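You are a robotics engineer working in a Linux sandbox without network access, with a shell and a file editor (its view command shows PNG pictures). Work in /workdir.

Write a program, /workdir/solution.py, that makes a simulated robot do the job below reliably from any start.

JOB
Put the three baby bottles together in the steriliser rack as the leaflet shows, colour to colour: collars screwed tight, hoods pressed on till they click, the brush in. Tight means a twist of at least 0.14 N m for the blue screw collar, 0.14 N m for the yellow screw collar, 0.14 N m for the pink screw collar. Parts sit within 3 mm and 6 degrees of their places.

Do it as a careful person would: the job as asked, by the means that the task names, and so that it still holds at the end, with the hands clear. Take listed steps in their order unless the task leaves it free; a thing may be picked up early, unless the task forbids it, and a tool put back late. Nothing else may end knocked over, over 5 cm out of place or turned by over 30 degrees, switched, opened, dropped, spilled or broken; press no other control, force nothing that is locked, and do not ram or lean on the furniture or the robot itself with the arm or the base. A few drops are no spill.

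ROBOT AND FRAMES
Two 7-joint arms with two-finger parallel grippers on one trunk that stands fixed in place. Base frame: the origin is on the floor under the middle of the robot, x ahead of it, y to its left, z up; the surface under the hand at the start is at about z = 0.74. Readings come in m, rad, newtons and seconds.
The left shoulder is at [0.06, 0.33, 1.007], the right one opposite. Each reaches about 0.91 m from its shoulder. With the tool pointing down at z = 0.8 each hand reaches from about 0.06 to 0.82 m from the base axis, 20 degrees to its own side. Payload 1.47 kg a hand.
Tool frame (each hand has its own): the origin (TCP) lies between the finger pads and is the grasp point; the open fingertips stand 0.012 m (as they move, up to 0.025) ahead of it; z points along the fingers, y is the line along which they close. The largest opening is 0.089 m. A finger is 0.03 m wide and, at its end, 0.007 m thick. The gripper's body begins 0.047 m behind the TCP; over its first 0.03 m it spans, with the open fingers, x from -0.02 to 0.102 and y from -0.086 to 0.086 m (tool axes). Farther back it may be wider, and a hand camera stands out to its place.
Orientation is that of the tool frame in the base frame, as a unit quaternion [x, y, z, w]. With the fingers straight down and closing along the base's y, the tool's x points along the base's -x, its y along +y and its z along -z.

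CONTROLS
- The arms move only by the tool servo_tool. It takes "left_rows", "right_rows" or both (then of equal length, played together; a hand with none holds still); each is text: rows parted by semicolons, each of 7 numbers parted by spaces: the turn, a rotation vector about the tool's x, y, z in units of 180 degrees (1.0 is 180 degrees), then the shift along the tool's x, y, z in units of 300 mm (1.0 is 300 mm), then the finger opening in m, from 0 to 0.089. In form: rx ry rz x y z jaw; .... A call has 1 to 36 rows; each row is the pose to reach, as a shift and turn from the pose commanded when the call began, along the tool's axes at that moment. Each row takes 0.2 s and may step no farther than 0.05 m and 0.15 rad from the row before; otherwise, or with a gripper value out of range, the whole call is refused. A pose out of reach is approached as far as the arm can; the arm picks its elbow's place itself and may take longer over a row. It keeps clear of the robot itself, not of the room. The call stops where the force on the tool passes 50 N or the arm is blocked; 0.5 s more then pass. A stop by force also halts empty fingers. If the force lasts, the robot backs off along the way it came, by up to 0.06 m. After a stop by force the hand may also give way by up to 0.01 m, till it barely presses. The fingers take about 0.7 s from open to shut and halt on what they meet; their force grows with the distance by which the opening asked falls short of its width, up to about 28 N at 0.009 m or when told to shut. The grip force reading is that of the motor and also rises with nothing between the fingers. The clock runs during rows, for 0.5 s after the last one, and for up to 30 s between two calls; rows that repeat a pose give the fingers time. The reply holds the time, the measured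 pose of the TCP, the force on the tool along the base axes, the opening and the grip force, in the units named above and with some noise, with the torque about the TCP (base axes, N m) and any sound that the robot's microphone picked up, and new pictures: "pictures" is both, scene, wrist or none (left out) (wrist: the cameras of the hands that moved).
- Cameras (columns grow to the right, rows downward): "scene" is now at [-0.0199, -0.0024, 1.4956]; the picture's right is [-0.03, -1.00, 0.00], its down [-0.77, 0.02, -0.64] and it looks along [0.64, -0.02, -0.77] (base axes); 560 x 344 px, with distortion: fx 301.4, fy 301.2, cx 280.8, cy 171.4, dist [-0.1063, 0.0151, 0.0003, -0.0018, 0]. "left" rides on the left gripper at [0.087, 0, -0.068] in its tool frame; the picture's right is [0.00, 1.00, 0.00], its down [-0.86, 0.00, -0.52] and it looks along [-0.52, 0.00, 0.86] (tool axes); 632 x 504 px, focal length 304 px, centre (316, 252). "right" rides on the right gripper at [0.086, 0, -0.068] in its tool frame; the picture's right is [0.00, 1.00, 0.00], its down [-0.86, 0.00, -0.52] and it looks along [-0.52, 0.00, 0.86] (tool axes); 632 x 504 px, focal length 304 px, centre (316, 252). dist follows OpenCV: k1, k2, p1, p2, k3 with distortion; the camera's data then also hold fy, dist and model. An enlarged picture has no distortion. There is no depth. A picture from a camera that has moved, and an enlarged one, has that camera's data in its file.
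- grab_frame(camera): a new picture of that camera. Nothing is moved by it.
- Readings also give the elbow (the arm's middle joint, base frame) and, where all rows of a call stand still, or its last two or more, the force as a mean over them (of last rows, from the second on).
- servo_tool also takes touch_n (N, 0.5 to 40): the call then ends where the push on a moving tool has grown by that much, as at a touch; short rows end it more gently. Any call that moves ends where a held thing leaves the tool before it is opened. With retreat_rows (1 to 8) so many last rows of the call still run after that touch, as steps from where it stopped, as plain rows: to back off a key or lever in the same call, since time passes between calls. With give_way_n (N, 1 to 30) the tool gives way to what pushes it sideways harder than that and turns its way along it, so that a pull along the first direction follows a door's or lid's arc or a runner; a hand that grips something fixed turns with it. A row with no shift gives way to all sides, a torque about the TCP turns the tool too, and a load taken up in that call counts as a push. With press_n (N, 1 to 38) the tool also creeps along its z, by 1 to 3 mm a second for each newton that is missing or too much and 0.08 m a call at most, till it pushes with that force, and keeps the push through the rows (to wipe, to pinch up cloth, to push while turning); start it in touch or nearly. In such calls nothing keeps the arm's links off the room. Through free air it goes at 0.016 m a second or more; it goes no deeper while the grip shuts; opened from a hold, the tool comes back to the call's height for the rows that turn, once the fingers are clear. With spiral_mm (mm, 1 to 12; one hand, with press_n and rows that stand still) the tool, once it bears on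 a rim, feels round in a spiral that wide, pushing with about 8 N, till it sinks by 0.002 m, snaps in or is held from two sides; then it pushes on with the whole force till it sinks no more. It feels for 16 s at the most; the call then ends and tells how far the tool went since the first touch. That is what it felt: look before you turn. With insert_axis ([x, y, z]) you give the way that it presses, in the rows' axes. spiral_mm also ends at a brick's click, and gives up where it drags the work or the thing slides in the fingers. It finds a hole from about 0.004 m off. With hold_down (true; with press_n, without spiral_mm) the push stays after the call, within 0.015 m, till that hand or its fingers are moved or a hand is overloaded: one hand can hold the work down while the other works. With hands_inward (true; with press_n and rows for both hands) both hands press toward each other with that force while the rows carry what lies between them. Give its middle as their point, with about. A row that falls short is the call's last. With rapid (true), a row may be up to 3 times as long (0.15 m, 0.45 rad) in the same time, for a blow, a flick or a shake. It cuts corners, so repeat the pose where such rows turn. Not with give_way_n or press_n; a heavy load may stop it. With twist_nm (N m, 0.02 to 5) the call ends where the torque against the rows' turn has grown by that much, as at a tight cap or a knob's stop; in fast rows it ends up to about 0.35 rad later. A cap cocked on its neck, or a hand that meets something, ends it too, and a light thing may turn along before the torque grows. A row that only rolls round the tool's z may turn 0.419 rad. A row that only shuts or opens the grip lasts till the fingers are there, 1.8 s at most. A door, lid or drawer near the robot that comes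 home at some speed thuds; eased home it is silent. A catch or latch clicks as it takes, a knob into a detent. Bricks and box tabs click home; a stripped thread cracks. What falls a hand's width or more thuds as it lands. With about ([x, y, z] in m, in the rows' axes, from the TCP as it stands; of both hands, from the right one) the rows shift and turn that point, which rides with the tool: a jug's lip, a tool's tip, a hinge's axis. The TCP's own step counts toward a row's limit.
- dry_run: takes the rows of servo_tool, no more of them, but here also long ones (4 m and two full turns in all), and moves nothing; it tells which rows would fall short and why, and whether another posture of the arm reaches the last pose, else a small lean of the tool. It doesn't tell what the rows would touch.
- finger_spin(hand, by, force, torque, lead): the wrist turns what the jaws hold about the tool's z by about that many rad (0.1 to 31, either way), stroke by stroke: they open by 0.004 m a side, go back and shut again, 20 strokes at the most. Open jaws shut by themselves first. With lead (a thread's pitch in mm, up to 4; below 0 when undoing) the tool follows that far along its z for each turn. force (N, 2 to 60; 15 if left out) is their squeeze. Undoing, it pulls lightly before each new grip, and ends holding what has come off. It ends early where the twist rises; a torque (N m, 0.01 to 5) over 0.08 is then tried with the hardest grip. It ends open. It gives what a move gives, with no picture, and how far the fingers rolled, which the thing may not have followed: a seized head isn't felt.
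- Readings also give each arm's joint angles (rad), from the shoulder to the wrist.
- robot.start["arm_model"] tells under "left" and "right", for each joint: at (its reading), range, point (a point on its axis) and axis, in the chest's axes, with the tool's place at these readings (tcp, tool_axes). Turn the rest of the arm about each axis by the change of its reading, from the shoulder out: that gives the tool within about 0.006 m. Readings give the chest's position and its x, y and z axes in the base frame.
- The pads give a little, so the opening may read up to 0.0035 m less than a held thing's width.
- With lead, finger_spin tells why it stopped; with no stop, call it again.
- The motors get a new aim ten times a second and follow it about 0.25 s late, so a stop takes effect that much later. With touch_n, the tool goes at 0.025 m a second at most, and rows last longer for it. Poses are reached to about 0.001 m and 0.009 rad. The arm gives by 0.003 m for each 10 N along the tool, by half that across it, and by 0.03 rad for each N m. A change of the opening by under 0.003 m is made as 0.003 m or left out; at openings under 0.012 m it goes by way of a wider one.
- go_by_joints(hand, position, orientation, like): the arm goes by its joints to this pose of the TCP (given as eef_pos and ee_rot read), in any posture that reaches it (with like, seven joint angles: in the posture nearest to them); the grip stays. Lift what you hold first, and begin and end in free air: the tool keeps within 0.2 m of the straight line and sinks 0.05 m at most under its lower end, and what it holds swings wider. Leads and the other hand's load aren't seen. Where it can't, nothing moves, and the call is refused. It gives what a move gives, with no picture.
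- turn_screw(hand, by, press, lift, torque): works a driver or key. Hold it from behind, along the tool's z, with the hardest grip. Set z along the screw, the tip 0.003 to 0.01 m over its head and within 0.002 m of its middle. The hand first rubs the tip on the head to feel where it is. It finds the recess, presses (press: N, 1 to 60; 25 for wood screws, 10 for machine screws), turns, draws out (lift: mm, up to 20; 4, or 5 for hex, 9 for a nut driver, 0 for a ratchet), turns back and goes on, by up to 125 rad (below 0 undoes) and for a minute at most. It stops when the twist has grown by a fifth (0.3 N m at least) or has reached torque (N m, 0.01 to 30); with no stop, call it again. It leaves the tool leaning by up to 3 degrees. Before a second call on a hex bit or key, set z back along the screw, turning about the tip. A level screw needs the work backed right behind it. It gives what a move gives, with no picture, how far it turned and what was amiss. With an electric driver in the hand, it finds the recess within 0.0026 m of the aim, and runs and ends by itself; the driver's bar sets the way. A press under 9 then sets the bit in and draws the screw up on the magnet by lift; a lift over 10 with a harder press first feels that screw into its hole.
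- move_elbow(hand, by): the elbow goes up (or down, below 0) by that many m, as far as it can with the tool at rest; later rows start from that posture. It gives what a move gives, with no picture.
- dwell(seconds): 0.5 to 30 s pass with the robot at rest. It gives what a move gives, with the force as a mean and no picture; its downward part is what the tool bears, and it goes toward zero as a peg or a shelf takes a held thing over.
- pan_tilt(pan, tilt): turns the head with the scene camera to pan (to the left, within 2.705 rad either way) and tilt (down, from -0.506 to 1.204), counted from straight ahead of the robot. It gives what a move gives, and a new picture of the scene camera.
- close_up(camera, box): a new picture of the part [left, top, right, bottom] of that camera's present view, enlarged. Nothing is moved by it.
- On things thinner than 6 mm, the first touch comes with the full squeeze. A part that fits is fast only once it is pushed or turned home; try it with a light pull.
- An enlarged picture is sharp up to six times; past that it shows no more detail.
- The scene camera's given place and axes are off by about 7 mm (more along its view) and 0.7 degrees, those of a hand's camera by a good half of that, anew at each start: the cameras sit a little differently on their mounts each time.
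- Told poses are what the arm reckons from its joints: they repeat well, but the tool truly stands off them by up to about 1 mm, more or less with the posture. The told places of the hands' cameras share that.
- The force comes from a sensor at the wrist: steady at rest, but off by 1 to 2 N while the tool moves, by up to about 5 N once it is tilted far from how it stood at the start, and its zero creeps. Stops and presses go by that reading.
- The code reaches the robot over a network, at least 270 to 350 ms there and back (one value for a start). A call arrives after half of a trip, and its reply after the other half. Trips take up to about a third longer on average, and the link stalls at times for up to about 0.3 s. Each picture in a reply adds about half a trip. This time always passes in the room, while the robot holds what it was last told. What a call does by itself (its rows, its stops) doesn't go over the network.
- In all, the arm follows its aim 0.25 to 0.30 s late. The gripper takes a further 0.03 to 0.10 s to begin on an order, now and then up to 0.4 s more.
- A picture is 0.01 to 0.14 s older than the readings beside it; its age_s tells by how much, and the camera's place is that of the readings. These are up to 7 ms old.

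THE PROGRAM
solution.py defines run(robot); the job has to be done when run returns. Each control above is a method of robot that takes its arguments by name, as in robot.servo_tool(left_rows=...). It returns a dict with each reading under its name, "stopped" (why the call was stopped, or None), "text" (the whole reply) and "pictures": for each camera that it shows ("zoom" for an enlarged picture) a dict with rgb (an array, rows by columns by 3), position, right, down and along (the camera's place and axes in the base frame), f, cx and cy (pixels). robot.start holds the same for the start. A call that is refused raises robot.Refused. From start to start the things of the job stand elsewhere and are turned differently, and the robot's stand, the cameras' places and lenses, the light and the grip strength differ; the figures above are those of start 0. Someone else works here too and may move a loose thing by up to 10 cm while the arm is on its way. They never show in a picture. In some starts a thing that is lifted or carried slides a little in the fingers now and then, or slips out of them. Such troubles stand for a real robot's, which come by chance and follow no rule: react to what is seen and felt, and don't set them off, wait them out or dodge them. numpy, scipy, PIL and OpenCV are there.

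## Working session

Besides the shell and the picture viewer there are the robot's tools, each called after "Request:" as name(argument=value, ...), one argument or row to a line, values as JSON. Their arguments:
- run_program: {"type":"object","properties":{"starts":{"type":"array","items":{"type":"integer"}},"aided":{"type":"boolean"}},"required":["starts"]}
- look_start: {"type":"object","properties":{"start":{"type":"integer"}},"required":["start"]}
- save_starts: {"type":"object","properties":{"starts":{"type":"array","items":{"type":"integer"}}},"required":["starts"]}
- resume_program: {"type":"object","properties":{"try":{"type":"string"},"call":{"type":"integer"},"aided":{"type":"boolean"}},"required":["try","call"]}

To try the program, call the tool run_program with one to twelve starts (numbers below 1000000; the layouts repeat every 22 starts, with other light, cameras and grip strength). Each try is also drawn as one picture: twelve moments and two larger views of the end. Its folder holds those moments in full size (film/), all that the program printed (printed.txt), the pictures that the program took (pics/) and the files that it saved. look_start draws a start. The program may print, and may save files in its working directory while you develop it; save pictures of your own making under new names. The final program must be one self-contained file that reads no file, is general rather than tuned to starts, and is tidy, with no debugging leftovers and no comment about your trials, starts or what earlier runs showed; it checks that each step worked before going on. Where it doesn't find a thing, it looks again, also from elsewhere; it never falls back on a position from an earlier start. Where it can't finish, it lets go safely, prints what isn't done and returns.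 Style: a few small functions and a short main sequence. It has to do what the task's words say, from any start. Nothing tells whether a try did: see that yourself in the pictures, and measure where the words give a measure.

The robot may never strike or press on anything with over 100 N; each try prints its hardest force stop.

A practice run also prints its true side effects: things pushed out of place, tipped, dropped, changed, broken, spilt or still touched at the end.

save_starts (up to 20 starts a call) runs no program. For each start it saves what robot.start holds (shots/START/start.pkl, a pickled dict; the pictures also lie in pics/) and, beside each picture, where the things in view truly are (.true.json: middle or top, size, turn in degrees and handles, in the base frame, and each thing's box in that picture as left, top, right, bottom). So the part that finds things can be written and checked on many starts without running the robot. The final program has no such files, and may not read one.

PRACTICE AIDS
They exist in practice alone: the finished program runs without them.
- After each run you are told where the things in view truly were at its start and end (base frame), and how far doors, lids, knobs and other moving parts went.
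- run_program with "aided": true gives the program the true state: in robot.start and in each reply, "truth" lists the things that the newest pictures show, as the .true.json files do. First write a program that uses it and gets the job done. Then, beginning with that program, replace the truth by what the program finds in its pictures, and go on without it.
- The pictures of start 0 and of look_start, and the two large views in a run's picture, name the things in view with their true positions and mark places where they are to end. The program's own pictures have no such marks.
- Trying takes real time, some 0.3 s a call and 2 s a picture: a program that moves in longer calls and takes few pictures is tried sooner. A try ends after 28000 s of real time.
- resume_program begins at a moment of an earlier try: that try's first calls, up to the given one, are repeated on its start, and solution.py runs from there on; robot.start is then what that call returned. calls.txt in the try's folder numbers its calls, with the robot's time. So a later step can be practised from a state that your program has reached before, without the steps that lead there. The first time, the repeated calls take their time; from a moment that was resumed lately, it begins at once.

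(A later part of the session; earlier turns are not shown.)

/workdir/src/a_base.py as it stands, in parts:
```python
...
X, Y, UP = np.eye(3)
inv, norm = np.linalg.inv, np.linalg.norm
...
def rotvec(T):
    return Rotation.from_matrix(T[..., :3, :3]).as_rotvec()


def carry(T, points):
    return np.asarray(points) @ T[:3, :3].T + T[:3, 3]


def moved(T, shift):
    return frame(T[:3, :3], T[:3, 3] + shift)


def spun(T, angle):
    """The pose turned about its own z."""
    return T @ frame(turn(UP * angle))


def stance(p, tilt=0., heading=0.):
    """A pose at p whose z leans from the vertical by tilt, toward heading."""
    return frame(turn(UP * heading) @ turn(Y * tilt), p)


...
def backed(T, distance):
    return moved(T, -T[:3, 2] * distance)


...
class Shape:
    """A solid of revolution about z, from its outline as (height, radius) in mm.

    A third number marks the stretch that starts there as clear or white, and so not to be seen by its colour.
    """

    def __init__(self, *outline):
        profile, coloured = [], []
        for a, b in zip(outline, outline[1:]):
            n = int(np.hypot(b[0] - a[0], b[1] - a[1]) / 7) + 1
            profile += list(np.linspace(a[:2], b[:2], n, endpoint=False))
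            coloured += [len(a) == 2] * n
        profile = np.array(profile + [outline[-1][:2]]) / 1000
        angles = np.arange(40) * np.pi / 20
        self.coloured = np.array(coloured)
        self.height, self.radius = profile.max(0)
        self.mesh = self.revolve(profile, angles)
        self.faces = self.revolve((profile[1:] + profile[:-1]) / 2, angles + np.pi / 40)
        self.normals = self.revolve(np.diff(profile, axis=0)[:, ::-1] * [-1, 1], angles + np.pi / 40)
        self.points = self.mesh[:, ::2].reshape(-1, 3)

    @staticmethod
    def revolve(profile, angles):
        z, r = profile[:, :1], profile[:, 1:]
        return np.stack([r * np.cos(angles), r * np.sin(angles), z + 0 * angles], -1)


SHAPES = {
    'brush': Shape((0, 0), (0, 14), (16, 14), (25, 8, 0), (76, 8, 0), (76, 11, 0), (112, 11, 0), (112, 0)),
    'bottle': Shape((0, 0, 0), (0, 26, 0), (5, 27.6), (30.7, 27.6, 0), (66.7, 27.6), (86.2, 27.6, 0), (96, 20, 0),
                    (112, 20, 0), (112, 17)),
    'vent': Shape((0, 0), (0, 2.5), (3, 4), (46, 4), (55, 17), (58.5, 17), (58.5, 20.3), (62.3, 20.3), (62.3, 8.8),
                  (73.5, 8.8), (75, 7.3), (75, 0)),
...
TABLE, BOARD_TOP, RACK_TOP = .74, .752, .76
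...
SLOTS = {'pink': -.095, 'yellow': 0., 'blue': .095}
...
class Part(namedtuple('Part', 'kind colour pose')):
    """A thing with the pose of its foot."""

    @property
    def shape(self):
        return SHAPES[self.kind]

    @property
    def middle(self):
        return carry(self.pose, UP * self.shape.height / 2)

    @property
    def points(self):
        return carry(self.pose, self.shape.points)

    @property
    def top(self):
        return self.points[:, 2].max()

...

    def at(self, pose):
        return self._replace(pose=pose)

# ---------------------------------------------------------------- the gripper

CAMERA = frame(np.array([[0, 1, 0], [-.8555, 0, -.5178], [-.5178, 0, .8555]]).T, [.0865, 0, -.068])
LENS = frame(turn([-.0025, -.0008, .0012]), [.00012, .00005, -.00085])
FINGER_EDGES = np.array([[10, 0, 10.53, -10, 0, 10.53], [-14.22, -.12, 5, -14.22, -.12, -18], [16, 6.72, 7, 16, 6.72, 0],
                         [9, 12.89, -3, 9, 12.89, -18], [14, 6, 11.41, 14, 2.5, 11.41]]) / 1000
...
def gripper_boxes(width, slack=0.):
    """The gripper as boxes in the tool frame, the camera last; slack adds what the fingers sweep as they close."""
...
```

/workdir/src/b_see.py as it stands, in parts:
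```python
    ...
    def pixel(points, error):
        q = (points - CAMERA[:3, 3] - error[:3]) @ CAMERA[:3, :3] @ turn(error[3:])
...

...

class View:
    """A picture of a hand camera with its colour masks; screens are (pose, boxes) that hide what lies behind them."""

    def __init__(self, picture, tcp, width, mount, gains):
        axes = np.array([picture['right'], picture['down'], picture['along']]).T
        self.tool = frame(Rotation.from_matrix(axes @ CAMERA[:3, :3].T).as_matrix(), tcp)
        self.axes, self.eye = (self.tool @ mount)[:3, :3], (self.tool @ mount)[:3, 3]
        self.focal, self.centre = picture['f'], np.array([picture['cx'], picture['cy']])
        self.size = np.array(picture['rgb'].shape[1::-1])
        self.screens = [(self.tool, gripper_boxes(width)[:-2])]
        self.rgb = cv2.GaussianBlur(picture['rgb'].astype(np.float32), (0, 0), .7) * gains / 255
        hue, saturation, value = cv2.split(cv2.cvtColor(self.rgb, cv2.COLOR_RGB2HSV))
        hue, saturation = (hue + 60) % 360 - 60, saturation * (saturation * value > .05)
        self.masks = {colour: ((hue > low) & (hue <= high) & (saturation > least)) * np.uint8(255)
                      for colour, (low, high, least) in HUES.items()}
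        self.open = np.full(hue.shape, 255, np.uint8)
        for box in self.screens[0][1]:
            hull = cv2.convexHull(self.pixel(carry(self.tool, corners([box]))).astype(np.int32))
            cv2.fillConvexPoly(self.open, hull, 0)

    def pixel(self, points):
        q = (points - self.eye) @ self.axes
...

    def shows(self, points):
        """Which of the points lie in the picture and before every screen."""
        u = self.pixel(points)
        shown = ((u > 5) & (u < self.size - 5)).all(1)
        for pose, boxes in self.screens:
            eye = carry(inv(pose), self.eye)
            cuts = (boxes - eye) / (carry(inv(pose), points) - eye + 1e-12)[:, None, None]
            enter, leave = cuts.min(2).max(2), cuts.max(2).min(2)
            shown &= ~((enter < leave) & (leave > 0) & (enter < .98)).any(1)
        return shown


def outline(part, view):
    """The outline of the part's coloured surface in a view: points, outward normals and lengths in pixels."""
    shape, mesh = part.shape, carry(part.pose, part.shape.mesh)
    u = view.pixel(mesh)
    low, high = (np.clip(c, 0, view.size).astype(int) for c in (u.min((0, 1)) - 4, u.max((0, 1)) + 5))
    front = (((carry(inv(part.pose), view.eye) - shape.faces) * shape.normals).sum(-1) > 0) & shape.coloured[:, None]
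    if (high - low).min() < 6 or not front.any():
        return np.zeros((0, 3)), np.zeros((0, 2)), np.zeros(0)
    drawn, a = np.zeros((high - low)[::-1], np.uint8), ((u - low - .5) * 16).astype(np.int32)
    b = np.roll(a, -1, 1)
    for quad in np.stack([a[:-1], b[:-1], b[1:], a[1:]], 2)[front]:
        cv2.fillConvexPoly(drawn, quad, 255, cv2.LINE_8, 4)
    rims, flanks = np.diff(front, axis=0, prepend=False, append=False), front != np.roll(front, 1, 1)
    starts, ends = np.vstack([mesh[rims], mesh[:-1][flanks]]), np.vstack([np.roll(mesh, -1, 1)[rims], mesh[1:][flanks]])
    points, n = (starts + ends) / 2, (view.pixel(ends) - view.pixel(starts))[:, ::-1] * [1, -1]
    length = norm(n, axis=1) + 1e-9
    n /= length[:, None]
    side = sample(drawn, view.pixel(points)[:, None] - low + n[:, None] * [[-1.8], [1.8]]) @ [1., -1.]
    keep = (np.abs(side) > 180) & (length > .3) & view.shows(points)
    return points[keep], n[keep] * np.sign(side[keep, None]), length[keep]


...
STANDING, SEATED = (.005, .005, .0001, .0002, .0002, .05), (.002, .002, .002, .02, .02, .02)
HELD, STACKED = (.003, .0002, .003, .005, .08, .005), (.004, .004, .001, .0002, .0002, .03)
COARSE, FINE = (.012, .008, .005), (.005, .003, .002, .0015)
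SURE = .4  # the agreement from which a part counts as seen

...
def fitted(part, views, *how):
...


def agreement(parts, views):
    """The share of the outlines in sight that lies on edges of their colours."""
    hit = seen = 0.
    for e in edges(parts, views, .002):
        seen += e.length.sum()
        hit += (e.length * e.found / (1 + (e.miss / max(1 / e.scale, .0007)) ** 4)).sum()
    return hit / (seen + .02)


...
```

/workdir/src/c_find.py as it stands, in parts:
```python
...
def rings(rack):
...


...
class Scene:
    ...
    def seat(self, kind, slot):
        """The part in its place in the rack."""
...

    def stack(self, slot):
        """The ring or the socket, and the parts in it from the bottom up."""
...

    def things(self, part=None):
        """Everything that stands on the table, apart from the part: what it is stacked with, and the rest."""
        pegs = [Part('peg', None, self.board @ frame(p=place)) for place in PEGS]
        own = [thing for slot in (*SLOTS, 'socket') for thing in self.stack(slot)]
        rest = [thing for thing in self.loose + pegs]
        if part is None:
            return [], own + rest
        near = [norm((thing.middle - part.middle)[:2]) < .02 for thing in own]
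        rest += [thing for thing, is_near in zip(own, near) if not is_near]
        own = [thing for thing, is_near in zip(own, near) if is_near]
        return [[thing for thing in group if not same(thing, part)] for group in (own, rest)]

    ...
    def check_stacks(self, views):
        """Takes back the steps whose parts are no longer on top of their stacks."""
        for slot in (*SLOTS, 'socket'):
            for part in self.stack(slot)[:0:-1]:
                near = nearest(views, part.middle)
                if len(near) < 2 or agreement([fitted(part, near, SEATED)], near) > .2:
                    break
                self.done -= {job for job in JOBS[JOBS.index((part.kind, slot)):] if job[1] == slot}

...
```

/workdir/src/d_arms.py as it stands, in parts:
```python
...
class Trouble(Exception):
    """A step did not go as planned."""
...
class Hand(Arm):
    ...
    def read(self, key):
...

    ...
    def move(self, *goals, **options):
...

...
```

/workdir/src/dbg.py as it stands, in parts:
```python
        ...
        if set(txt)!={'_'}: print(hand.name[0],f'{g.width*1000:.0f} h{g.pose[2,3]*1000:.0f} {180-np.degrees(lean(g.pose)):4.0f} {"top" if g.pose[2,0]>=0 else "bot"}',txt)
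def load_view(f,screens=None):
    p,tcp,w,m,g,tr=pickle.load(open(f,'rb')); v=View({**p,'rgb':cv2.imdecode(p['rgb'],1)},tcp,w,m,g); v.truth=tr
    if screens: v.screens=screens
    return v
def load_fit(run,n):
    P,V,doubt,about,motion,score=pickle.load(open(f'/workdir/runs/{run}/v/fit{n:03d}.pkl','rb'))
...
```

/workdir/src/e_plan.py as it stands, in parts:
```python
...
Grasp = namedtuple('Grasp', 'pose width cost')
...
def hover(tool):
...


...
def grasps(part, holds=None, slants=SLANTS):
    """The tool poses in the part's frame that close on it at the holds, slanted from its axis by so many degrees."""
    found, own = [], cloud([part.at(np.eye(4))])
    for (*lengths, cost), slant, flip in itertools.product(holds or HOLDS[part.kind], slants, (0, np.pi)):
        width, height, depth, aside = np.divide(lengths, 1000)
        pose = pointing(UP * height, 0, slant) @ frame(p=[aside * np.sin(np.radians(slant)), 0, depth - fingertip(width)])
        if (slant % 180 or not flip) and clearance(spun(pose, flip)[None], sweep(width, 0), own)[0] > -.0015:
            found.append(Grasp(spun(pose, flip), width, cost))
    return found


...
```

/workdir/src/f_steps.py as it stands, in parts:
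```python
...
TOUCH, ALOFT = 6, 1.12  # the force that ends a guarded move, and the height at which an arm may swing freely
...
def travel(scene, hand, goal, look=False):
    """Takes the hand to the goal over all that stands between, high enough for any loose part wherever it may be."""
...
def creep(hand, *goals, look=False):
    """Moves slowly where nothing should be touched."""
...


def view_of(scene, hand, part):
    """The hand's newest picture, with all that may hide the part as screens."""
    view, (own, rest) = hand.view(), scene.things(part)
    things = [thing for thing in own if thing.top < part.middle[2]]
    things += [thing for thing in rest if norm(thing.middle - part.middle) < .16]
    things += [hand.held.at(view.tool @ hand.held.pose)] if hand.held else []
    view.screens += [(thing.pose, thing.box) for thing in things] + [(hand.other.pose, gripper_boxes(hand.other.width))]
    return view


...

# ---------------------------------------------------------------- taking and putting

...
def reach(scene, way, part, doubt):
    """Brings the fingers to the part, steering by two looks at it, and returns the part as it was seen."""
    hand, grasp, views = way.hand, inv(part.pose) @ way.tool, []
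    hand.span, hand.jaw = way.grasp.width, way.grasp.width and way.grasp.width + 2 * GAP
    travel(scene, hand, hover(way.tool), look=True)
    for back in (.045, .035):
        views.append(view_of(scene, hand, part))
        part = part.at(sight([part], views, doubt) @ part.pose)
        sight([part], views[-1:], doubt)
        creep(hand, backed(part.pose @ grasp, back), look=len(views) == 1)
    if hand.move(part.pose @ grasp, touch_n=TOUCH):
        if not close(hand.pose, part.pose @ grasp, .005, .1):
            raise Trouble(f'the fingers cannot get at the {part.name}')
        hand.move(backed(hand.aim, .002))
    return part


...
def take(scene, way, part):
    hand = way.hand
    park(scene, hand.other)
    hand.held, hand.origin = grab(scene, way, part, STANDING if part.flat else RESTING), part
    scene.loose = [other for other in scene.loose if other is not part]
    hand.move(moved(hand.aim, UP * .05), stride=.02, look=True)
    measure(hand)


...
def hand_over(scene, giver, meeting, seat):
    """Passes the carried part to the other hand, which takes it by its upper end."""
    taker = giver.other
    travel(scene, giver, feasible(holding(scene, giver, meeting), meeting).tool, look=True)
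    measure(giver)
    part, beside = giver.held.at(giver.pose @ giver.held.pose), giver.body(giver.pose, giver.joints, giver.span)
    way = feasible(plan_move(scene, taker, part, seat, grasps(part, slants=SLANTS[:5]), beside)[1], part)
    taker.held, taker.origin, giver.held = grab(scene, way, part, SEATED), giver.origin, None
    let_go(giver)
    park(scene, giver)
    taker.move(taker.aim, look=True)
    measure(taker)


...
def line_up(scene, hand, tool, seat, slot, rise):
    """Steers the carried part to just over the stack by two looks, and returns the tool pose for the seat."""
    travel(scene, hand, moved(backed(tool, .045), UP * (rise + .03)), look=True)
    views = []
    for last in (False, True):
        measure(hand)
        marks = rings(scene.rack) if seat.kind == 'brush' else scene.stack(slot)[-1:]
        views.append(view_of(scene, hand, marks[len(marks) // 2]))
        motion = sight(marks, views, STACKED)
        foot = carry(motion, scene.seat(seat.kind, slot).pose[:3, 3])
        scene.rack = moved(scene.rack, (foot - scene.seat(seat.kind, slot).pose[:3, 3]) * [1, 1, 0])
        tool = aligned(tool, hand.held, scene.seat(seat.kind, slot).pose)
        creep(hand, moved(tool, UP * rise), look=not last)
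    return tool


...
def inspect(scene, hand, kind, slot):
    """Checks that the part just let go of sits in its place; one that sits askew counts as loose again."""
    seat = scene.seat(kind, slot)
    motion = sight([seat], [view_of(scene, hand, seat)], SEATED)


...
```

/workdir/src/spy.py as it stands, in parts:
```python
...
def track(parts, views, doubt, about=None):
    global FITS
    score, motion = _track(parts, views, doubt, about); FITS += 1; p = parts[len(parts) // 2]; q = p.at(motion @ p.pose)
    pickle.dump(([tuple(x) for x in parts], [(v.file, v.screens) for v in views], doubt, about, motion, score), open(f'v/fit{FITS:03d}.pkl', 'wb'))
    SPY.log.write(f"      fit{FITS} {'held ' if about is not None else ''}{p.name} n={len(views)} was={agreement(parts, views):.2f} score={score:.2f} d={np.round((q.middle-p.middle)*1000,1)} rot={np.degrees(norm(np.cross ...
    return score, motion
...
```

View /workdir/v.png

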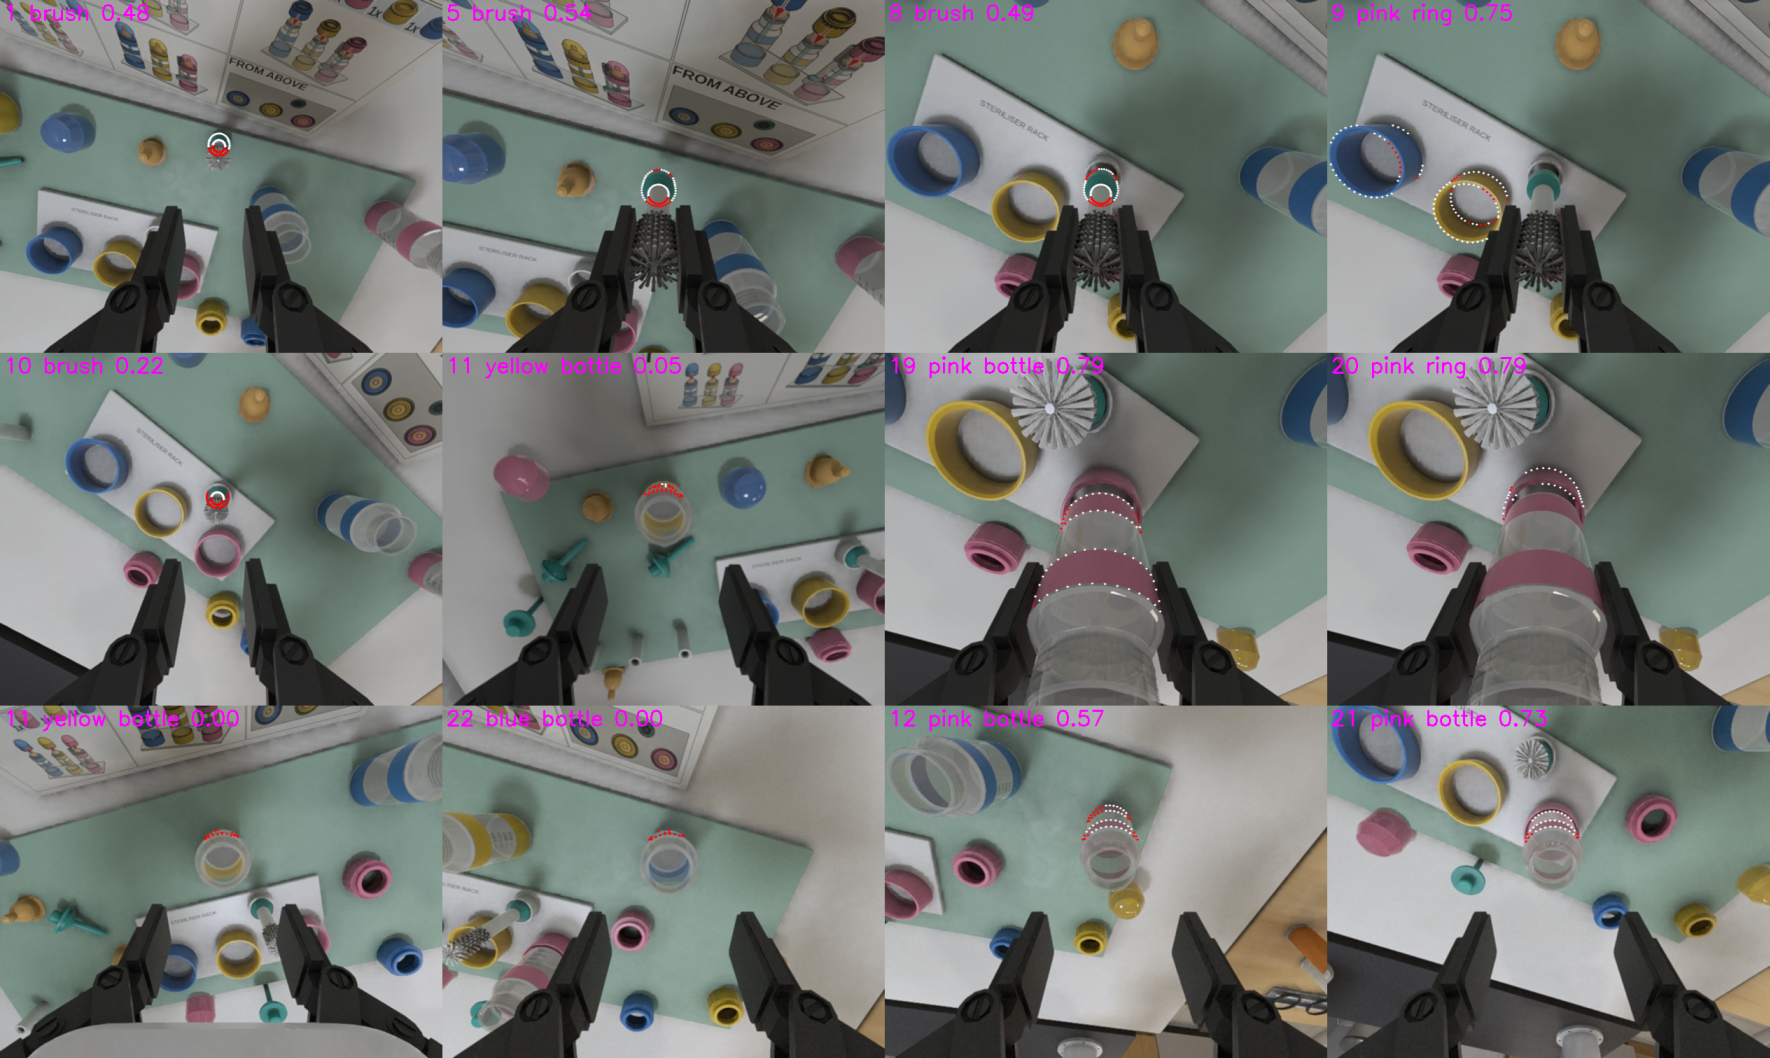

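```bash
cd /workdir; python3 - <<'E'
def sub(p,*pairs):
    s=open(p).read()
    for a,b in zip(pairs[::2],pairs[1::2]):
        assert s.count(a)==1,(p,a,s.count(a)); s=s.replace(a,b)
    open(p,'w').write(s)
open('/workdir/dev/sub.py','w').write('''def sub(p,*pairs):
    p='/workdir/src/'+p; s=open(p).read()
    for a,b in zip(pairs[::2],pairs[1::2]):
        assert s.count(a)==1,(p,a,s.count(a)); s=s.replace(a,b)
    open(p,'w').write(s)
def swap(p,first,last,new):
    """replace from the text first up to (not including) the text last"""
    p='/workdir/src/'+p; s=open(p).read(); assert s.count(first)==1,(first,s.count(first)); a=s.index(first); b=s.index(last,a+1) if last else len(s)
    open(p,'w').write(s[:a]+new+s[b:])
''')
exec(open('/workdir/dev/sub.py').read())
sub('a_base.py',
"A third number marks the stretch that starts there as clear or white, and so not to be seen by its colour.","A third entry marks the stretch that starts there as clear or white, and so not to be seen by its colour.",
"profile, coloured = [], []","profile, looks = [], []",
"coloured += [len(a) == 2] * n","looks += [(a[2:] == (), a[2:] == ('white',))] * n",
"self.coloured = np.array(coloured)","self.coloured, self.white = np.transpose(looks)",
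"Shape((0, 0), (0, 14), (16, 14), (25, 8, 0), (76, 8, 0), (76, 11, 0), (112, 11, 0), (112, 0))","Shape((0, 0), (0, 14), (16, 14), (25, 8, 'white'), (76, 8), (76, 11, 'white'), (112, 11, 'white'), (112, 0))",
"""Shape((0, 0, 0), (0, 26, 0), (5, 27.6), (30.7, 27.6, 0), (66.7, 27.6), (86.2, 27.6, 0), (96, 20, 0),
                    (112, 20, 0), (112, 17))""","""Shape((0, 0, 'clear'), (0, 26, 'clear'), (5, 27.6), (30.7, 27.6, 'clear'), (66.7, 27.6),
                    (86.2, 27.6, 'clear'), (96, 20, 'clear'), (112, 20, 'clear'), (112, 17))""",
"(76, 8), (76, 11, 'white')","(76, 8, 'white'), (76, 11, 'white')",
'''    @property
    def box(self):
        r = self.shape.radius
        return np.array([[[-r, -r, 0], [r, r, self.shape.height]]])

    def at(self, pose):
        return self._replace(pose=pose)
''','''    def at(self, pose):
        return self._replace(pose=pose)

    def end_on(self, eye):
        """Whether the part is one whose colours do not show from the eye, because that lies near its axis."""
        x, y, z = carry(inv(self.pose), eye)
        return not self.shape.coloured.all() and np.hypot(x, y) < .34 * (z - self.shape.height / 2)
''')
swap('b_see.py','    def shows(self, points):','def outline','''    def shows(self, points, part=None):
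        """Which of the points, those of the part, lie in the picture and before every screen and every other thing."""
        u = self.pixel(points)
        shown = ((u > 5) & (u < self.size - 5)).all(1)
        for pose, boxes in self.screens:
            shown &= ~hidden(carry(inv(pose), self.eye), carry(inv(pose), points), boxes)
        for thing in self.things:
            if norm((thing.middle - part.middle)[:2]) > .02 or not part.middle[2] < thing.top < part.top + .01:
                prism = np.array([[[*[-thing.shape.radius] * 4, 0], [*[thing.shape.radius] * 4, thing.shape.height]]])
                shown &= ~hidden(*(carry(inv(thing.pose), p) @ OCTAGON for p in (self.eye, points)), prism)
        return shown


''')
sub('b_see.py',
'''class View:
    """A picture of a hand camera with its colour masks; screens are (pose, boxes) that hide what lies behind them."""
''','''OCTAGON = np.array([X, Y, (X + Y) / 2 ** .5, (X - Y) / 2 ** .5, UP]).T


def hidden(eye, points, boxes):
    """Which of the lines from the eye to the points pass through one of the boxes."""
    cuts = (boxes - eye) / (points - eye + 1e-12)[:, None, None]
    enter, leave = cuts.min(2).max(2), cuts.max(2).min(2)
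    return ((enter < leave) & (leave > 0) & (enter < .98)).any(1)


class View:
    """A picture of a hand camera with its colour masks. Its things and screens (pose, boxes) hide what lies behind."""
''',
"self.screens = [(self.tool, gripper_boxes(width)[:-2])]","self.things, self.screens = [], [(self.tool, gripper_boxes(width)[:-2])]",
'''    front = (((carry(inv(part.pose), view.eye) - shape.faces) * shape.normals).sum(-1) > 0) & shape.coloured[:, None]
    if (high - low).min() < 6 or not front.any():''','''    facing = ((carry(inv(part.pose), view.eye) - shape.faces) * shape.normals).sum(-1) > 0
    front = facing & shape.coloured[:, None]
    if (high - low).min() < 6 or not front.any() or part.end_on(view.eye):''',
'''    for quad in np.stack([a[:-1], b[:-1], b[1:], a[1:]], 2)[front]:
        cv2.fillConvexPoly(drawn, quad, 255, cv2.LINE_8, 4)
''','''    for faces, shade in (front, 255), (facing & shape.white[:, None], 128):
        for quad in np.stack([a[:-1], b[:-1], b[1:], a[1:]], 2)[faces]:
            cv2.fillConvexPoly(drawn, quad, shade, cv2.LINE_8, 4)
''',
"& view.shows(points)","& view.shows(points, part)",
"HELD, STACKED = (.003, .0002, .003, .005, .08, .005), (.004, .004, .001, .0002, .0002, .03)","HELD, SLIPPED = (.001, .0002, .001, .003, .008, .003), (.004, .0003, .004, .005, .12, .005)\nSTACKED = (.004, .004, .001, .0002, .0002, .03)",
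"SURE = .4  # the agreement from which a part counts as seen","SURE, LIKELY = .4, .3  # the agreements from which a part counts as found anew, and as seen where it was expected",
'''def agreement(parts, views):
    """The share of the outlines in sight that lies on edges of their colours."""
    hit = seen = 0.''','''def agreement(parts, views, default=0.):
    """The share of the outlines in sight that lies on edges of their colours; default if next to nothing is in sight."""
    hit, seen = .02 * default, .02''',
"return hit / (seen + .02)","return hit / seen")
sub('c_find.py',
"""                if len(near) < 2 or agreement([fitted(part, near, SEATED)], near) > .2:""","""                if agreement([fitted(part, near, SEATED)], near, 1) > .2:""",
'''    def things(self, part=None):''','''    def landmarks(self):
        """The rings and the topmost parts in them."""
        return rings(self.rack) + [part for slot in SLOTS for part in self.stack(slot)[1:][-1:]]

    def move_rack(self, motion):
        pose = motion @ self.rack
        self.rack = stance([*pose[:2, 3], RACK_TOP], 0, rotvec(pose)[2])

    def things(self, part=None):''')
sub('e_plan.py',
"""            found.append(Grasp(spun(pose, flip), width, cost))""","""            blind = norm((spun(pose, flip) @ CAMERA)[:2, 3]) < .06
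            found.append(Grasp(spun(pose, flip), width, cost + .4 * blind))""")
swap('f_steps.py','def view_of','# ---------------------------------------------------------------- taking','''def view_of(scene, hand):
    """The hand's newest picture, with all that may hide something in it."""
    view = hand.view()
    view.things = [thing for thing in scene.things()[1] if norm((thing.middle - view.tool[:3, 3])[:2]) < .25]
    view.screens.append((hand.other.pose, gripper_boxes(hand.other.width)))
    if hand.held:
        view.screens.append((view.tool @ hand.held.pose, hand.held.shape.slices))
    return view


def sight(parts, views, doubt):
    """The motion that takes the parts to where the views show them; the last view must not speak against it."""
    score, motion = track(parts, views, doubt)
    if min(score, agreement([part.at(motion @ part.pose) for part in parts], views[-1:], 1)) < LIKELY:
        raise Trouble(f'the {parts[0].name} is not where it was')
    return motion


def measure(hand, doubt=HELD):
    """Finds how the carried part sits in the fingers, which squash it if it is soft, and whether it has slipped."""
    view, squash = hand.view(), np.clip((hand.width + .001) / hand.span, .75, 1)
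    part = hand.held.at(view.tool @ np.diag([1, squash, 1, 1]) @ hand.held.pose)
    (score, motion), slipped = (track([part], [view], each, view.tool) for each in (doubt, SLIPPED))
    if slipped[0] > score + .1:
        score, motion = slipped
    if score > max(LIKELY, agreement([part], [view])):
        hand.held = part.at(inv(view.tool) @ motion @ view.tool @ hand.held.pose)


''')
sub('a_base.py',"""        self.points = self.mesh[:, ::2].reshape(-1, 3)
""","""        self.points = self.mesh[:, ::2].reshape(-1, 3)
        self.slices = np.array([[[-r, -r, low], [r, r, high]] for low, high, r in zip(
            profile[1:, 0], profile[:-1, 0], np.maximum(profile[1:, 1], profile[:-1, 1]))])
""")
sub('f_steps.py',
"""    travel(scene, hand, hover(way.tool), look=True)
    for back in (.045, .035):
        views.append(view_of(scene, hand, part))
        part = part.at(sight([part], views, doubt) @ part.pose)
        sight([part], views[-1:], doubt)
        creep(hand, backed(part.pose @ grasp, back), look=len(views) == 1)
    if hand.move(part.pose @ grasp, touch_n=TOUCH):""",
"""    above, aside = hover(way.tool), way.tool[:3, 1] * .085
    aside *= np.sign(aside @ (hand.shoulder - above[:3, 3])) * part.end_on((above @ CAMERA)[:3, 3])
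    travel(scene, hand, moved(above, aside), look=True)
    views.append(view_of(scene, hand))
    part = part.at(sight([part], views, doubt) @ part.pose)
    if aside.any():
        hand.move(hover(part.pose @ grasp))
    creep(hand, backed(part.pose @ grasp, .045), look=True)
    views.append(view_of(scene, hand))
    part = part.at(sight([part], views, doubt) @ part.pose)
    if hand.move(backed(part.pose @ grasp, .04), part.pose @ grasp, touch_n=TOUCH):""",
"""    hand.move(moved(hand.aim, UP * .05), stride=.02, look=True)
    measure(hand)""","""    hand.move(moved(hand.aim, UP * .05), stride=.02, look=True)
    measure(hand, HELD if part.flat else SLIPPED)""",
"""    taker.move(taker.aim, look=True)
    measure(taker)""","""    taker.move(taker.aim, look=True)
    measure(taker, SLIPPED)""",
"""        marks = rings(scene.rack) if seat.kind == 'brush' else scene.stack(slot)[-1:]
        views.append(view_of(scene, hand, marks[len(marks) // 2]))
        motion = sight(marks, views, STACKED)
        foot = carry(motion, scene.seat(seat.kind, slot).pose[:3, 3])
        scene.rack = moved(scene.rack, (foot - scene.seat(seat.kind, slot).pose[:3, 3]) * [1, 1, 0])
""","""        views.append(view_of(scene, hand))
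        scene.move_rack(sight(scene.landmarks(), views, STACKED))
""",
"    motion = sight([seat], [view_of(scene, hand, seat)], SEATED)\n","    score, motion = track([seat], [view_of(scene, hand)], SEATED)\n")
sub('spy.py',"(v.file, v.screens) for v","(v.file, v.screens, [tuple(t) for t in v.things]) for v")
sub('dbg.py',"def load_view(f,screens=None):","def load_view(f,screens=None,things=()):","    if screens: v.screens=screens\n","    if screens: v.screens=screens\n    v.things=[Part(*t) for t in things]\n")
E
src/py <<'E'
for run,n in [('028_start2',k) for k in (1,3,5,8,10,11,12)]:
    P,V,doubt,about,motion,score=load_fit(run,n); print(P[0].name,score,track(P,V,doubt,about)[0])
print(SHAPES['vent'].slices.shape)
E
cat /tmp/tp1.out | tail -5; src/build dev "MOST=2"
```

```text
brush 0.4765630370750832 0.0
brush 0.5218004527977175 0.0
brush 0.5393822066439843 0.6818609134727601
brush 0.4876578749059714 0.5665502539889719
brush 0.223831480925508 0.0
yellow bottle 0.053980364092816466 0.0
pink bottle 0.6559431150290465 0.6559431150290465
(22, 2, 3)
18 63s br:0.4r22(15/27 15/30) bo:3.2r55(15/9 75/18) bo:0.2r55(0/30 0/27) bo:0.7r55(15/17 15/26) ve:1.3l40(17/10 45/23) ve:1.6l40(14/9 60/30) ve:1.5l40(14/13 60/26) te:0.4l29(0/9 0/30) te:0.4l29(0/9 0/30) te:0.7l29(0/9 0/30) co:1.4l52(15/7 15/12) co:0.9l52(0/10 0/25) co:0.4l52(1/8 0/16) S:5.5r64/9,z0.822,105 S:5.4l64/11,z0.822,105 S:5.5r64/11,z0.822,105 ho:1.1r49(15/9 15/30) ho:0.8l49(0/13 0/30) ho:0.8l49(0/13 0/23)
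19 73s br:0.4r22(15/17 15/30) bo:0.4l55(15/26 15/30) bo:0.4r55(15/30 15/28) bo:0.6r55(15/20 15/26) ve:1.8l40(16/12 60/17) ve:3.0l40(14/9 75/10) ve:3.3l40(15/2 60/30) te:0.4l29(0/9 0/30) te:0.4l29(0/9 0/30) te:0.6l29(21/9 15/30) co:0.9r52(0/11 0/24) co:1.2r52(19/8 0/28) co:0.9l52(0/10 0/19) S:5.5r64/9,z0.822,105 S:5.3l64/11,z0.822,105 S:5.3r64/11,z0.822,105 ho:0.8r49(0/13 0/30) ho:0.9l49(0/13 0/30) ho:HANDOVER5.7r49(30/11)
5 69s br:0.4r22(15/16 15/30) bo:0.4l55(15/30 15/30) bo:0.9r55(15/6 15/28) bo:0.3r55(0/30 0/27) ve:1.7l40(32/8 45/24) ve:1.9l40(3/16 60/30) ve:1.4l40(30/11 45/30) te:0.3l29(2/11 0/30) te:0.6r29(15/10 15/30) te:0.3l29(0/9 0/30) co:0.7r52(12/7 15/22) co:0.5r52(10/8 15/26) co:0.8r52(0/11 0/30) S:5.5l64/9,z0.822,105 S:5.3l64/11,z0.822,105 S:5.3r64/11,z0.822,105 ho:0.7r49(6/7 0/30) ho:1.1l49(22/11 15/28) ho:0.8l49(0/13 0/30)
src/py: line 3: /tmp/run_4327.py: No such file or directory
rm: cannot remove '/tmp/run_4327.py': No such file or directory
1372 lines
```

Request:
run_program(
  starts=[2,7],
  aided=true,
)

```text
start 2: the program ran to its end; ended at 961 s after 363 calls; force stops 0; side effects: none; picture: runs/029_start2/film.png
truly, at the start (base frame, m): blue baby bottle middle [0.689, -0.193, 0.808], turned -36.0 degrees; vent tube middle [0.649, 0.195, 0.766], turned -152.0 degrees; rubber teat middle [0.733, 0.28, 0.773], turned -160.0 degrees; yellow baby bottle middle [0.723, 0.193, 0.808], turned -90.0 degrees; vent tube middle [0.673, 0.339, 0.766], turned -145.0 degrees; rubber teat middle [0.439, 0.337, 0.767], turned -26.0 degrees; pink baby bottle middle [0.712, -0.37, 0.808], turned -145.0 degrees; vent tube middle [0.609, 0.409, 0.777], turned -6.0 degrees; rubber teat middle [0.722, -0.012, 0.773], turned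 123.0 degrees; teat brush middle [0.757, -0.099, 0.808], turned -32.0 degrees; blue screw collar middle [0.446, -0.248, 0.763], turned -90.0 degrees; blue bottle hood middle [0.723, 0.093, 0.773], turned 90.0 degrees; yellow screw collar middle [0.463, -0.162, 0.766], turned 94.0 degrees; yellow bottle hood middle [0.443, -0.364, 0.769], turned 23.0 degrees; pink screw collar middle [0.443, -0.023, 0.762], turned -105.0 degrees; pink bottle hood middle [0.789, 0.356, 0.77], turned 171.0 degrees
truly, at the end (base frame, m): blue baby bottle middle [0.531, 0.098, 0.816], turned -11.0 degrees; rubber teat middle [0.532, 0.003, 0.897], turned 169.0 degrees; yellow baby bottle middle [0.532, 0.003, 0.816], turned -120.0 degrees; vent tube middle [0.531, 0.098, 0.851], turned -21.0 degrees; rubber teat middle [0.622, 0.045, 0.769], turned -108.0 degrees; pink baby bottle middle [0.534, -0.092, 0.816], turned -115.0 degrees; rubber teat middle [0.534, -0.093, 0.897], turned 127.0 degrees; teat brush middle [0.595, -0.044, 0.816], turned -11.0 degrees; blue screw collar middle [0.531, 0.098, 0.88], turned 179.0 degrees; blue bottle hood middle [0.723, 0.093, 0.773], turned 90.0 degrees; yellow screw collar middle [0.532, 0.003, 0.874], turned 111.0 degrees; yellow bottle hood middle [0.442, -0.364, 0.769], turned 24.0 degrees; pink screw collar middle [0.534, -0.092, 0.88], turned -106.0 degrees; pink bottle hood middle [0.79, 0.356, 0.77], turned 171.0 degrees
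survey #4 rack [0.5426 0.0036 0.76  ] 16 loose; 0 done
== brush socket #4 t=15.2 real=28
== bottle yellow #17 t=73.0 real=56
== bottle pink #30 t=116.0 real=84
== bottle blue #42 t=156.4 real=108
== vent yellow #53 t=192.9 real=132
== vent pink #65 t=240.0 real=168
vent (pink): stopped in row 4 (left hand): the held thing left the tool; the commanded pose is now the measured one
survey #79 rack [0.5412 0.0044 0.76  ] 11 loose; 5 done
== vent blue #79 t=288.0 real=204
== vent pink #91 t=335.6 real=235
== teat yellow #102 t=376.2 real=264
== teat pink #113 t=413.9 real=294
teat (pink): the teat is not where it was
survey #122 rack [0.5411 0.0048 0.76  ] 8 loose; 8 done
== teat blue #122 t=450.0 real=324
== teat pink #137 t=503.5 real=365
== collar yellow #149 t=539.7 real=394
== collar pink #160 t=576.6 real=432
== collar blue #171 t=613.0 real=467
== screwing yellow #182 t=650.8 real=514
screwing (yellow): stopped in row 1 (left hand): the held thing left the tool; the commanded pose is now the measured one
real 1130 s, sim 961.3 s

start 7: the program ran to its end; ended at 1230 s after 552 calls; force stops 0; side effects: none; picture: runs/029_start7/film.png
truly, at the start (base frame, m): blue baby bottle middle [0.727, -0.112, 0.808], turned -14.0 degrees; vent tube middle [0.706, 0.464, 0.766], turned 96.0 degrees; rubber teat middle [0.491, 0.338, 0.773], turned -165.0 degrees; yellow baby bottle middle [0.693, 0.088, 0.808], turned 15.0 degrees; vent tube middle [0.642, 0.311, 0.766], turned 127.0 degrees; rubber teat middle [0.569, 0.275, 0.773], turned 83.0 degrees; pink baby bottle middle [0.697, -0.246, 0.808], turned 79.0 degrees; vent tube middle [0.451, 0.074, 0.777], turned -28.0 degrees; rubber teat middle [0.681, 0.381, 0.773], turned 15.0 degrees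; teat brush middle [0.723, 0.023, 0.808], turned 90.0 degrees; blue screw collar middle [0.469, -0.133, 0.766], turned 142.0 degrees; blue bottle hood middle [0.759, 0.384, 0.773], turned 32.0 degrees; yellow screw collar middle [0.516, -0.263, 0.766], turned 84.0 degrees; yellow bottle hood middle [0.609, -0.294, 0.773], turned 117.0 degrees; pink screw collar middle [0.608, -0.092, 0.766], turned 90.0 degrees; pink bottle hood middle [0.442, 0.19, 0.769], turned -2.0 degrees
truly, at the end (base frame, m): blue baby bottle middle [0.535, 0.198, 0.816], turned 28.0 degrees; rubber teat middle [0.535, 0.198, 0.897], turned 117.0 degrees; yellow baby bottle middle [0.534, 0.104, 0.816], turned -38.0 degrees; vent tube middle [0.534, 0.009, 0.851], turned 52.0 degrees; rubber teat middle [0.534, 0.009, 0.897], turned 0.0 degrees; pink baby bottle middle [0.534, 0.009, 0.816], turned 87.0 degrees; rubber teat middle [0.534, 0.103, 0.897], turned -47.0 degrees; teat brush middle [0.596, 0.056, 0.816], turned 95.0 degrees; blue screw collar middle [0.535, 0.198, 0.88], turned 156.0 degrees; blue bottle hood middle [0.759, 0.384, 0.773], turned 32.0 degrees; yellow screw collar middle [0.534, 0.104, 0.874], turned 89.0 degrees; yellow bottle hood middle [0.609, -0.294, 0.773], turned 117.0 degrees; pink screw collar middle [0.534, 0.009, 0.874], turned 78.0 degrees; pink bottle hood middle [0.44, 0.19, 0.768], turned -1.0 degrees
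survey #4 rack [0.5424 0.1035 0.76  ] 16 loose; 0 done
== brush socket #4 t=15.5 real=29
== bottle yellow #17 t=75.3 real=57
== bottle pink #29 t=113.4 real=82
== bottle blue #44 t=160.7 real=111
== vent yellow #56 t=200.0 real=137
== vent pink #67 t=241.1 real=170
== vent blue #79 t=284.2 real=199
== teat yellow #96 t=335.8 real=231
== teat pink #110 t=380.9 real=263
== teat blue #121 t=415.1 real=290
== collar yellow #132 t=448.4 real=319
== collar pink #144 t=488.6 real=353
== collar blue #155 t=524.0 real=382
== screwing yellow #167 t=566.3 real=416
screwing (yellow): stopped in row 5 (left hand): the held thing left the tool; the commanded pose is now the measured one
survey #339 rack [0.5333 0.1059 0.76  ] 3 loose; 13 done
== screwing pink #339 t=862.8 real=993
screwing (pink): the pink collar does not get tight
survey #547 rack [0.5327 0.1042 0.76  ] 3 loose; 13 done
== screwing blue #547 t=1202.9 real=1632
screwing (blue): the right arm finds no way
real 1648 s, sim 1230.0 s
```

```bash
cd /workdir; cat > tr <<'E'
#!/bin/bash
# tr run from to : compact trace
awk -v a=$2 -v b=$3 '/^#/{n=substr($1,2)+0} n>=a&&n<=b' runs/$1/trace.txt | sed -E "s/ real=[0-9]+ servo//; s/'(l|r)[a-z]*_rows': /\1/g; s/'pictures': 'wrist'/pic/; s/'//g; s/; the commanded pose is now the measured one//; s/, /,/g" | grep -v '^ *File\|^    [a-z_]*[ ,(.]\|^ *[~^]' | cut -c1-${4:-200}
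E
chmod +x tr; ./tr 029_start7 167 200 230
```

```text
#167 t=566.3 {pic,l7} p=[0.5389,0.2019,1.0168] F=[-0.2,-0.5,-0.1] M=[0.07,-0.05,0.0] w=0.0626 g=0.1 q=[0.11,0.03,0.15,1.87,0.01,1.2,-0.28] 
    == screwing yellow #167 t=566.3 real=416
#168 t=574.8 {l12} p=[0.2796,0.3803,1.0598] F=[-0.2,-0.5,-0.1] M=[0.07,-0.05,-0.01] w=0.0626 g=0.0 q=[-0.1,-0.89,-0.08,2.47,-0.06,1.57,-0.14] 
#169 t=581.1 {r27} p=[0.4475,0.0685,0.9092] F=[2.1,3.3,-2.3] M=[-0.22,-0.18,-0.49] w=0.0659 g=0.0 q=[1.13,0.29,-0.01,2.15,-1.51,1.05,-0.61] 
#170 t=583.0 {pic,r5} p=[0.4616,0.104,0.8967] F=[2.2,2.8,-2.1] M=[-0.15,-0.16,-0.38] w=0.0659 g=0.1 q=[1.09,0.35,-0.01,2.08,-1.61,0.92,-0.81] 
#171 t=586.8 {pic,r3,touch_n: 6} p=[0.4931,0.1053,0.8415] F=[2.3,2.7,-2.1] M=[-0.14,-0.15,-0.35] w=0.0659 g=0.0 q=[1.06,0.52,-0.04,2.0,-1.71,0.87,-0.7] 
#172 t=589.7 {r2,touch_n: 6} p=[0.5338,0.1044,0.8213] F=[2.2,2.8,-2.0] M=[-0.15,-0.14,-0.37] w=0.0659 g=0.0 q=[1.0,0.62,-0.06,1.89,-1.77,0.82,-0.69] 
#173 t=591.5 {r1} p=[0.5334,0.1045,0.8216] F=[2.1,2.7,-2.0] M=[-0.16,-0.14,-0.39] w=0.0547 g=27.8 q=[1.0,0.62,-0.06,1.89,-1.77,0.82,-0.69] 
#174 t=595.4 {pic,l15} p=[0.5415,0.1041,1.0112] F=[-0.5,-0.6,-0.2] M=[0.1,-0.08,0.0] w=0.0626 g=0.0 q=[-0.03,0.21,0.53,1.69,-0.11,1.27,1.3] 
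#175 t=599.6 {pic,l3,touch_n: 6} p=[0.5423,0.1043,0.9376] F=[-0.4,-0.6,0.0] M=[0.08,-0.07,0.0] w=0.0626 g=0.1 q=[-0.02,0.26,0.51,1.84,-0.14,1.08,1.32] 
#176 t=602.6 {l2,touch_n: 6} p=[0.5434,0.1043,0.8943] F=[-0.3,-0.6,0.2] M=[0.1,-0.05,0.0] w=0.0626 g=0.0 q=[-0.01,0.31,0.49,1.9,-0.18,0.97,1.35] 
#177 t=604.4 {l1} p=[0.5434,0.1042,0.8948] F=[-0.3,-0.7,-0.1] M=[0.11,-0.06,0.0] w=0.0529 g=27.4 q=[-0.01,0.31,0.49,1.9,-0.18,0.97,1.35] 
#178 t=609.1 {l15,twist_nm: 0.08} p=[0.5434,0.1042,0.8939] F=[-0.4,-0.9,0.0] M=[0.09,-0.04,0.0] w=0.0529 g=28.3 q=[-0.25,0.38,0.77,1.89,-0.31,0.99,-0.39] 
#179 t=610.3 {l1} p=[0.5434,0.1042,0.8939] F=[-0.1,-0.6,0.1] M=[0.09,-0.03,0.01] w=0.0619 g=0.2 q=[-0.25,0.38,0.77,1.89,-0.31,0.99,-0.39] 
#180 t=613.8 {l13} p=[0.543,0.1041,0.8935] F=[-0.2,-0.6,-0.4] M=[0.11,-0.03,0.01] w=0.0619 g=0.1 q=[-0.01,0.32,0.5,1.9,-0.18,0.97,1.35] 
#181 t=615.7 {l1} p=[0.5432,0.1041,0.894] F=[-0.3,-0.5,-0.2] M=[0.09,-0.06,0.0] w=0.0529 g=28.1 q=[-0.01,0.32,0.5,1.9,-0.18,0.97,1.35] 
#182 t=620.3 {l15,twist_nm: 0.08} p=[0.5431,0.1043,0.8931] F=[-0.6,-0.9,0.0] M=[0.08,-0.05,0.03] w=0.0529 g=28.3 q=[-0.26,0.38,0.77,1.89,-0.32,0.99,-0.39] 
#183 t=621.6 {l1} p=[0.5432,0.1043,0.8931] F=[-0.3,-0.5,-0.1] M=[0.08,-0.06,0.01] w=0.0619 g=0.1 q=[-0.26,0.38,0.77,1.89,-0.32,0.99,-0.39] 
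#184 t=625.0 {l13} p=[0.5435,0.104,0.8929] F=[-0.6,-0.9,-0.3] M=[0.13,-0.11,0.0] w=0.0619 g=0.0 q=[-0.02,0.32,0.51,1.89,-0.18,0.97,1.36] 
#185 t=626.8 {l1} p=[0.5435,0.1043,0.8929] F=[-0.2,-0.5,-0.1] M=[0.1,-0.04,0.0] w=0.0518 g=28.1 q=[-0.02,0.32,0.5,1.89,-0.18,0.97,1.35] 
#186 t=631.5 {l15,twist_nm: 0.08} p=[0.5432,0.1041,0.8918] F=[0.0,-0.6,-0.2] M=[0.09,-0.06,0.01] w=0.0518 g=27.2 q=[-0.27,0.39,0.78,1.89,-0.33,0.99,-0.38] 
#187 t=632.7 {l1} p=[0.5432,0.104,0.8918] F=[-0.3,-0.7,-0.2] M=[0.11,-0.06,0.0] w=0.0623 g=0.1 q=[-0.27,0.39,0.78,1.89,-0.33,0.99,-0.37] 
#188 t=636.2 {l13} p=[0.5433,0.1045,0.8922] F=[-0.5,-0.5,-0.3] M=[0.08,-0.09,0.01] w=0.0623 g=0.1 q=[0.01,0.32,0.47,1.9,-0.17,0.96,1.35] 
#189 t=637.9 {l1} p=[0.5433,0.1046,0.8922] F=[-0.4,-0.7,-0.3] M=[0.12,-0.08,0.01] w=0.0529 g=27.8 q=[0.01,0.32,0.47,1.9,-0.17,0.96,1.35] 
#190 t=643.4 {l15,twist_nm: 0.08} p=[0.5433,0.1039,0.8913] F=[-0.7,-0.2,2.5] M=[0.09,-0.06,0.01] w=0.0529 g=27.8 q=[-0.24,0.38,0.75,1.89,-0.31,0.99,-0.39] 
#191 t=644.6 {l1} p=[0.5429,0.104,0.8908] F=[-0.2,-0.5,-0.2] M=[0.09,-0.03,0.0] w=0.0619 g=0.1 q=[-0.24,0.38,0.75,1.89,-0.31,0.99,-0.39] 
#192 t=648.1 {l13} p=[0.5433,0.104,0.8912] F=[-0.1,-0.6,-0.3] M=[0.1,-0.03,-0.01] w=0.0619 g=0.2 q=[0.0,0.32,0.48,1.9,-0.17,0.96,1.34] 
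#193 t=649.9 {l1} p=[0.5436,0.1047,0.8911] F=[-0.4,-0.5,-0.1] M=[0.08,-0.08,0.0] w=0.0529 g=28.0 q=[0.0,0.32,0.48,1.9,-0.17,0.96,1.34] 
#194 t=654.9 {l15,twist_nm: 0.08} p=[0.5436,0.1037,0.8901] F=[-0.5,-0.7,-0.2] M=[0.11,-0.08,0.01] w=0.0529 g=27.3 q=[-0.24,0.38,0.75,1.89,-0.31,0.99,-0.39] 
#195 t=656.2 {l1} p=[0.5436,0.1037,0.8902] F=[-0.4,-0.7,-0.2] M=[0.1,-0.07,0.0] w=0.0619 g=0.1 q=[-0.24,0.38,0.75,1.89,-0.31,0.99,-0.39] 
#196 t=659.6 {l13} p=[0.5434,0.1038,0.89] F=[-0.4,-0.6,-0.4] M=[0.09,-0.08,0.0] w=0.0619 g=0.0 q=[0.0,0.32,0.48,1.9,-0.17,0.96,1.35] 
#197 t=661.4 {l1} p=[0.5434,0.104,0.89] F=[-0.5,-0.5,-0.3] M=[0.12,-0.08,-0.01] w=0.0518 g=27.4 q=[0.0,0.32,0.48,1.9,-0.18,0.96,1.34] 
#198 t=666.0 {l15,twist_nm: 0.08} p=[0.5431,0.1041,0.8891] F=[-0.1,-0.7,-0.3] M=[0.1,-0.08,0.0] w=0.0518 g=27.4 q=[-0.24,0.38,0.76,1.9,-0.32,0.98,-0.39] 
#199 t=667.3 {l1} p=[0.5431,0.1041,0.8891] F=[-0.4,-0.7,-0.3] M=[0.1,-0.06,0.0] w=0.0623 g=0.1 q=[-0.24,0.38,0.76,1.9,-0.32,0.98,-0.39] 
#200 t=670.7 {l13} p=[0.5427,0.1041,0.8892] F=[-0.5,-0.7,-0.3] M=[0.1,-0.08,0.0] w=0.0623 g=0.1 q=[-0.01,0.32,0.49,1.9,-0.18,0.96,1.36] 
```

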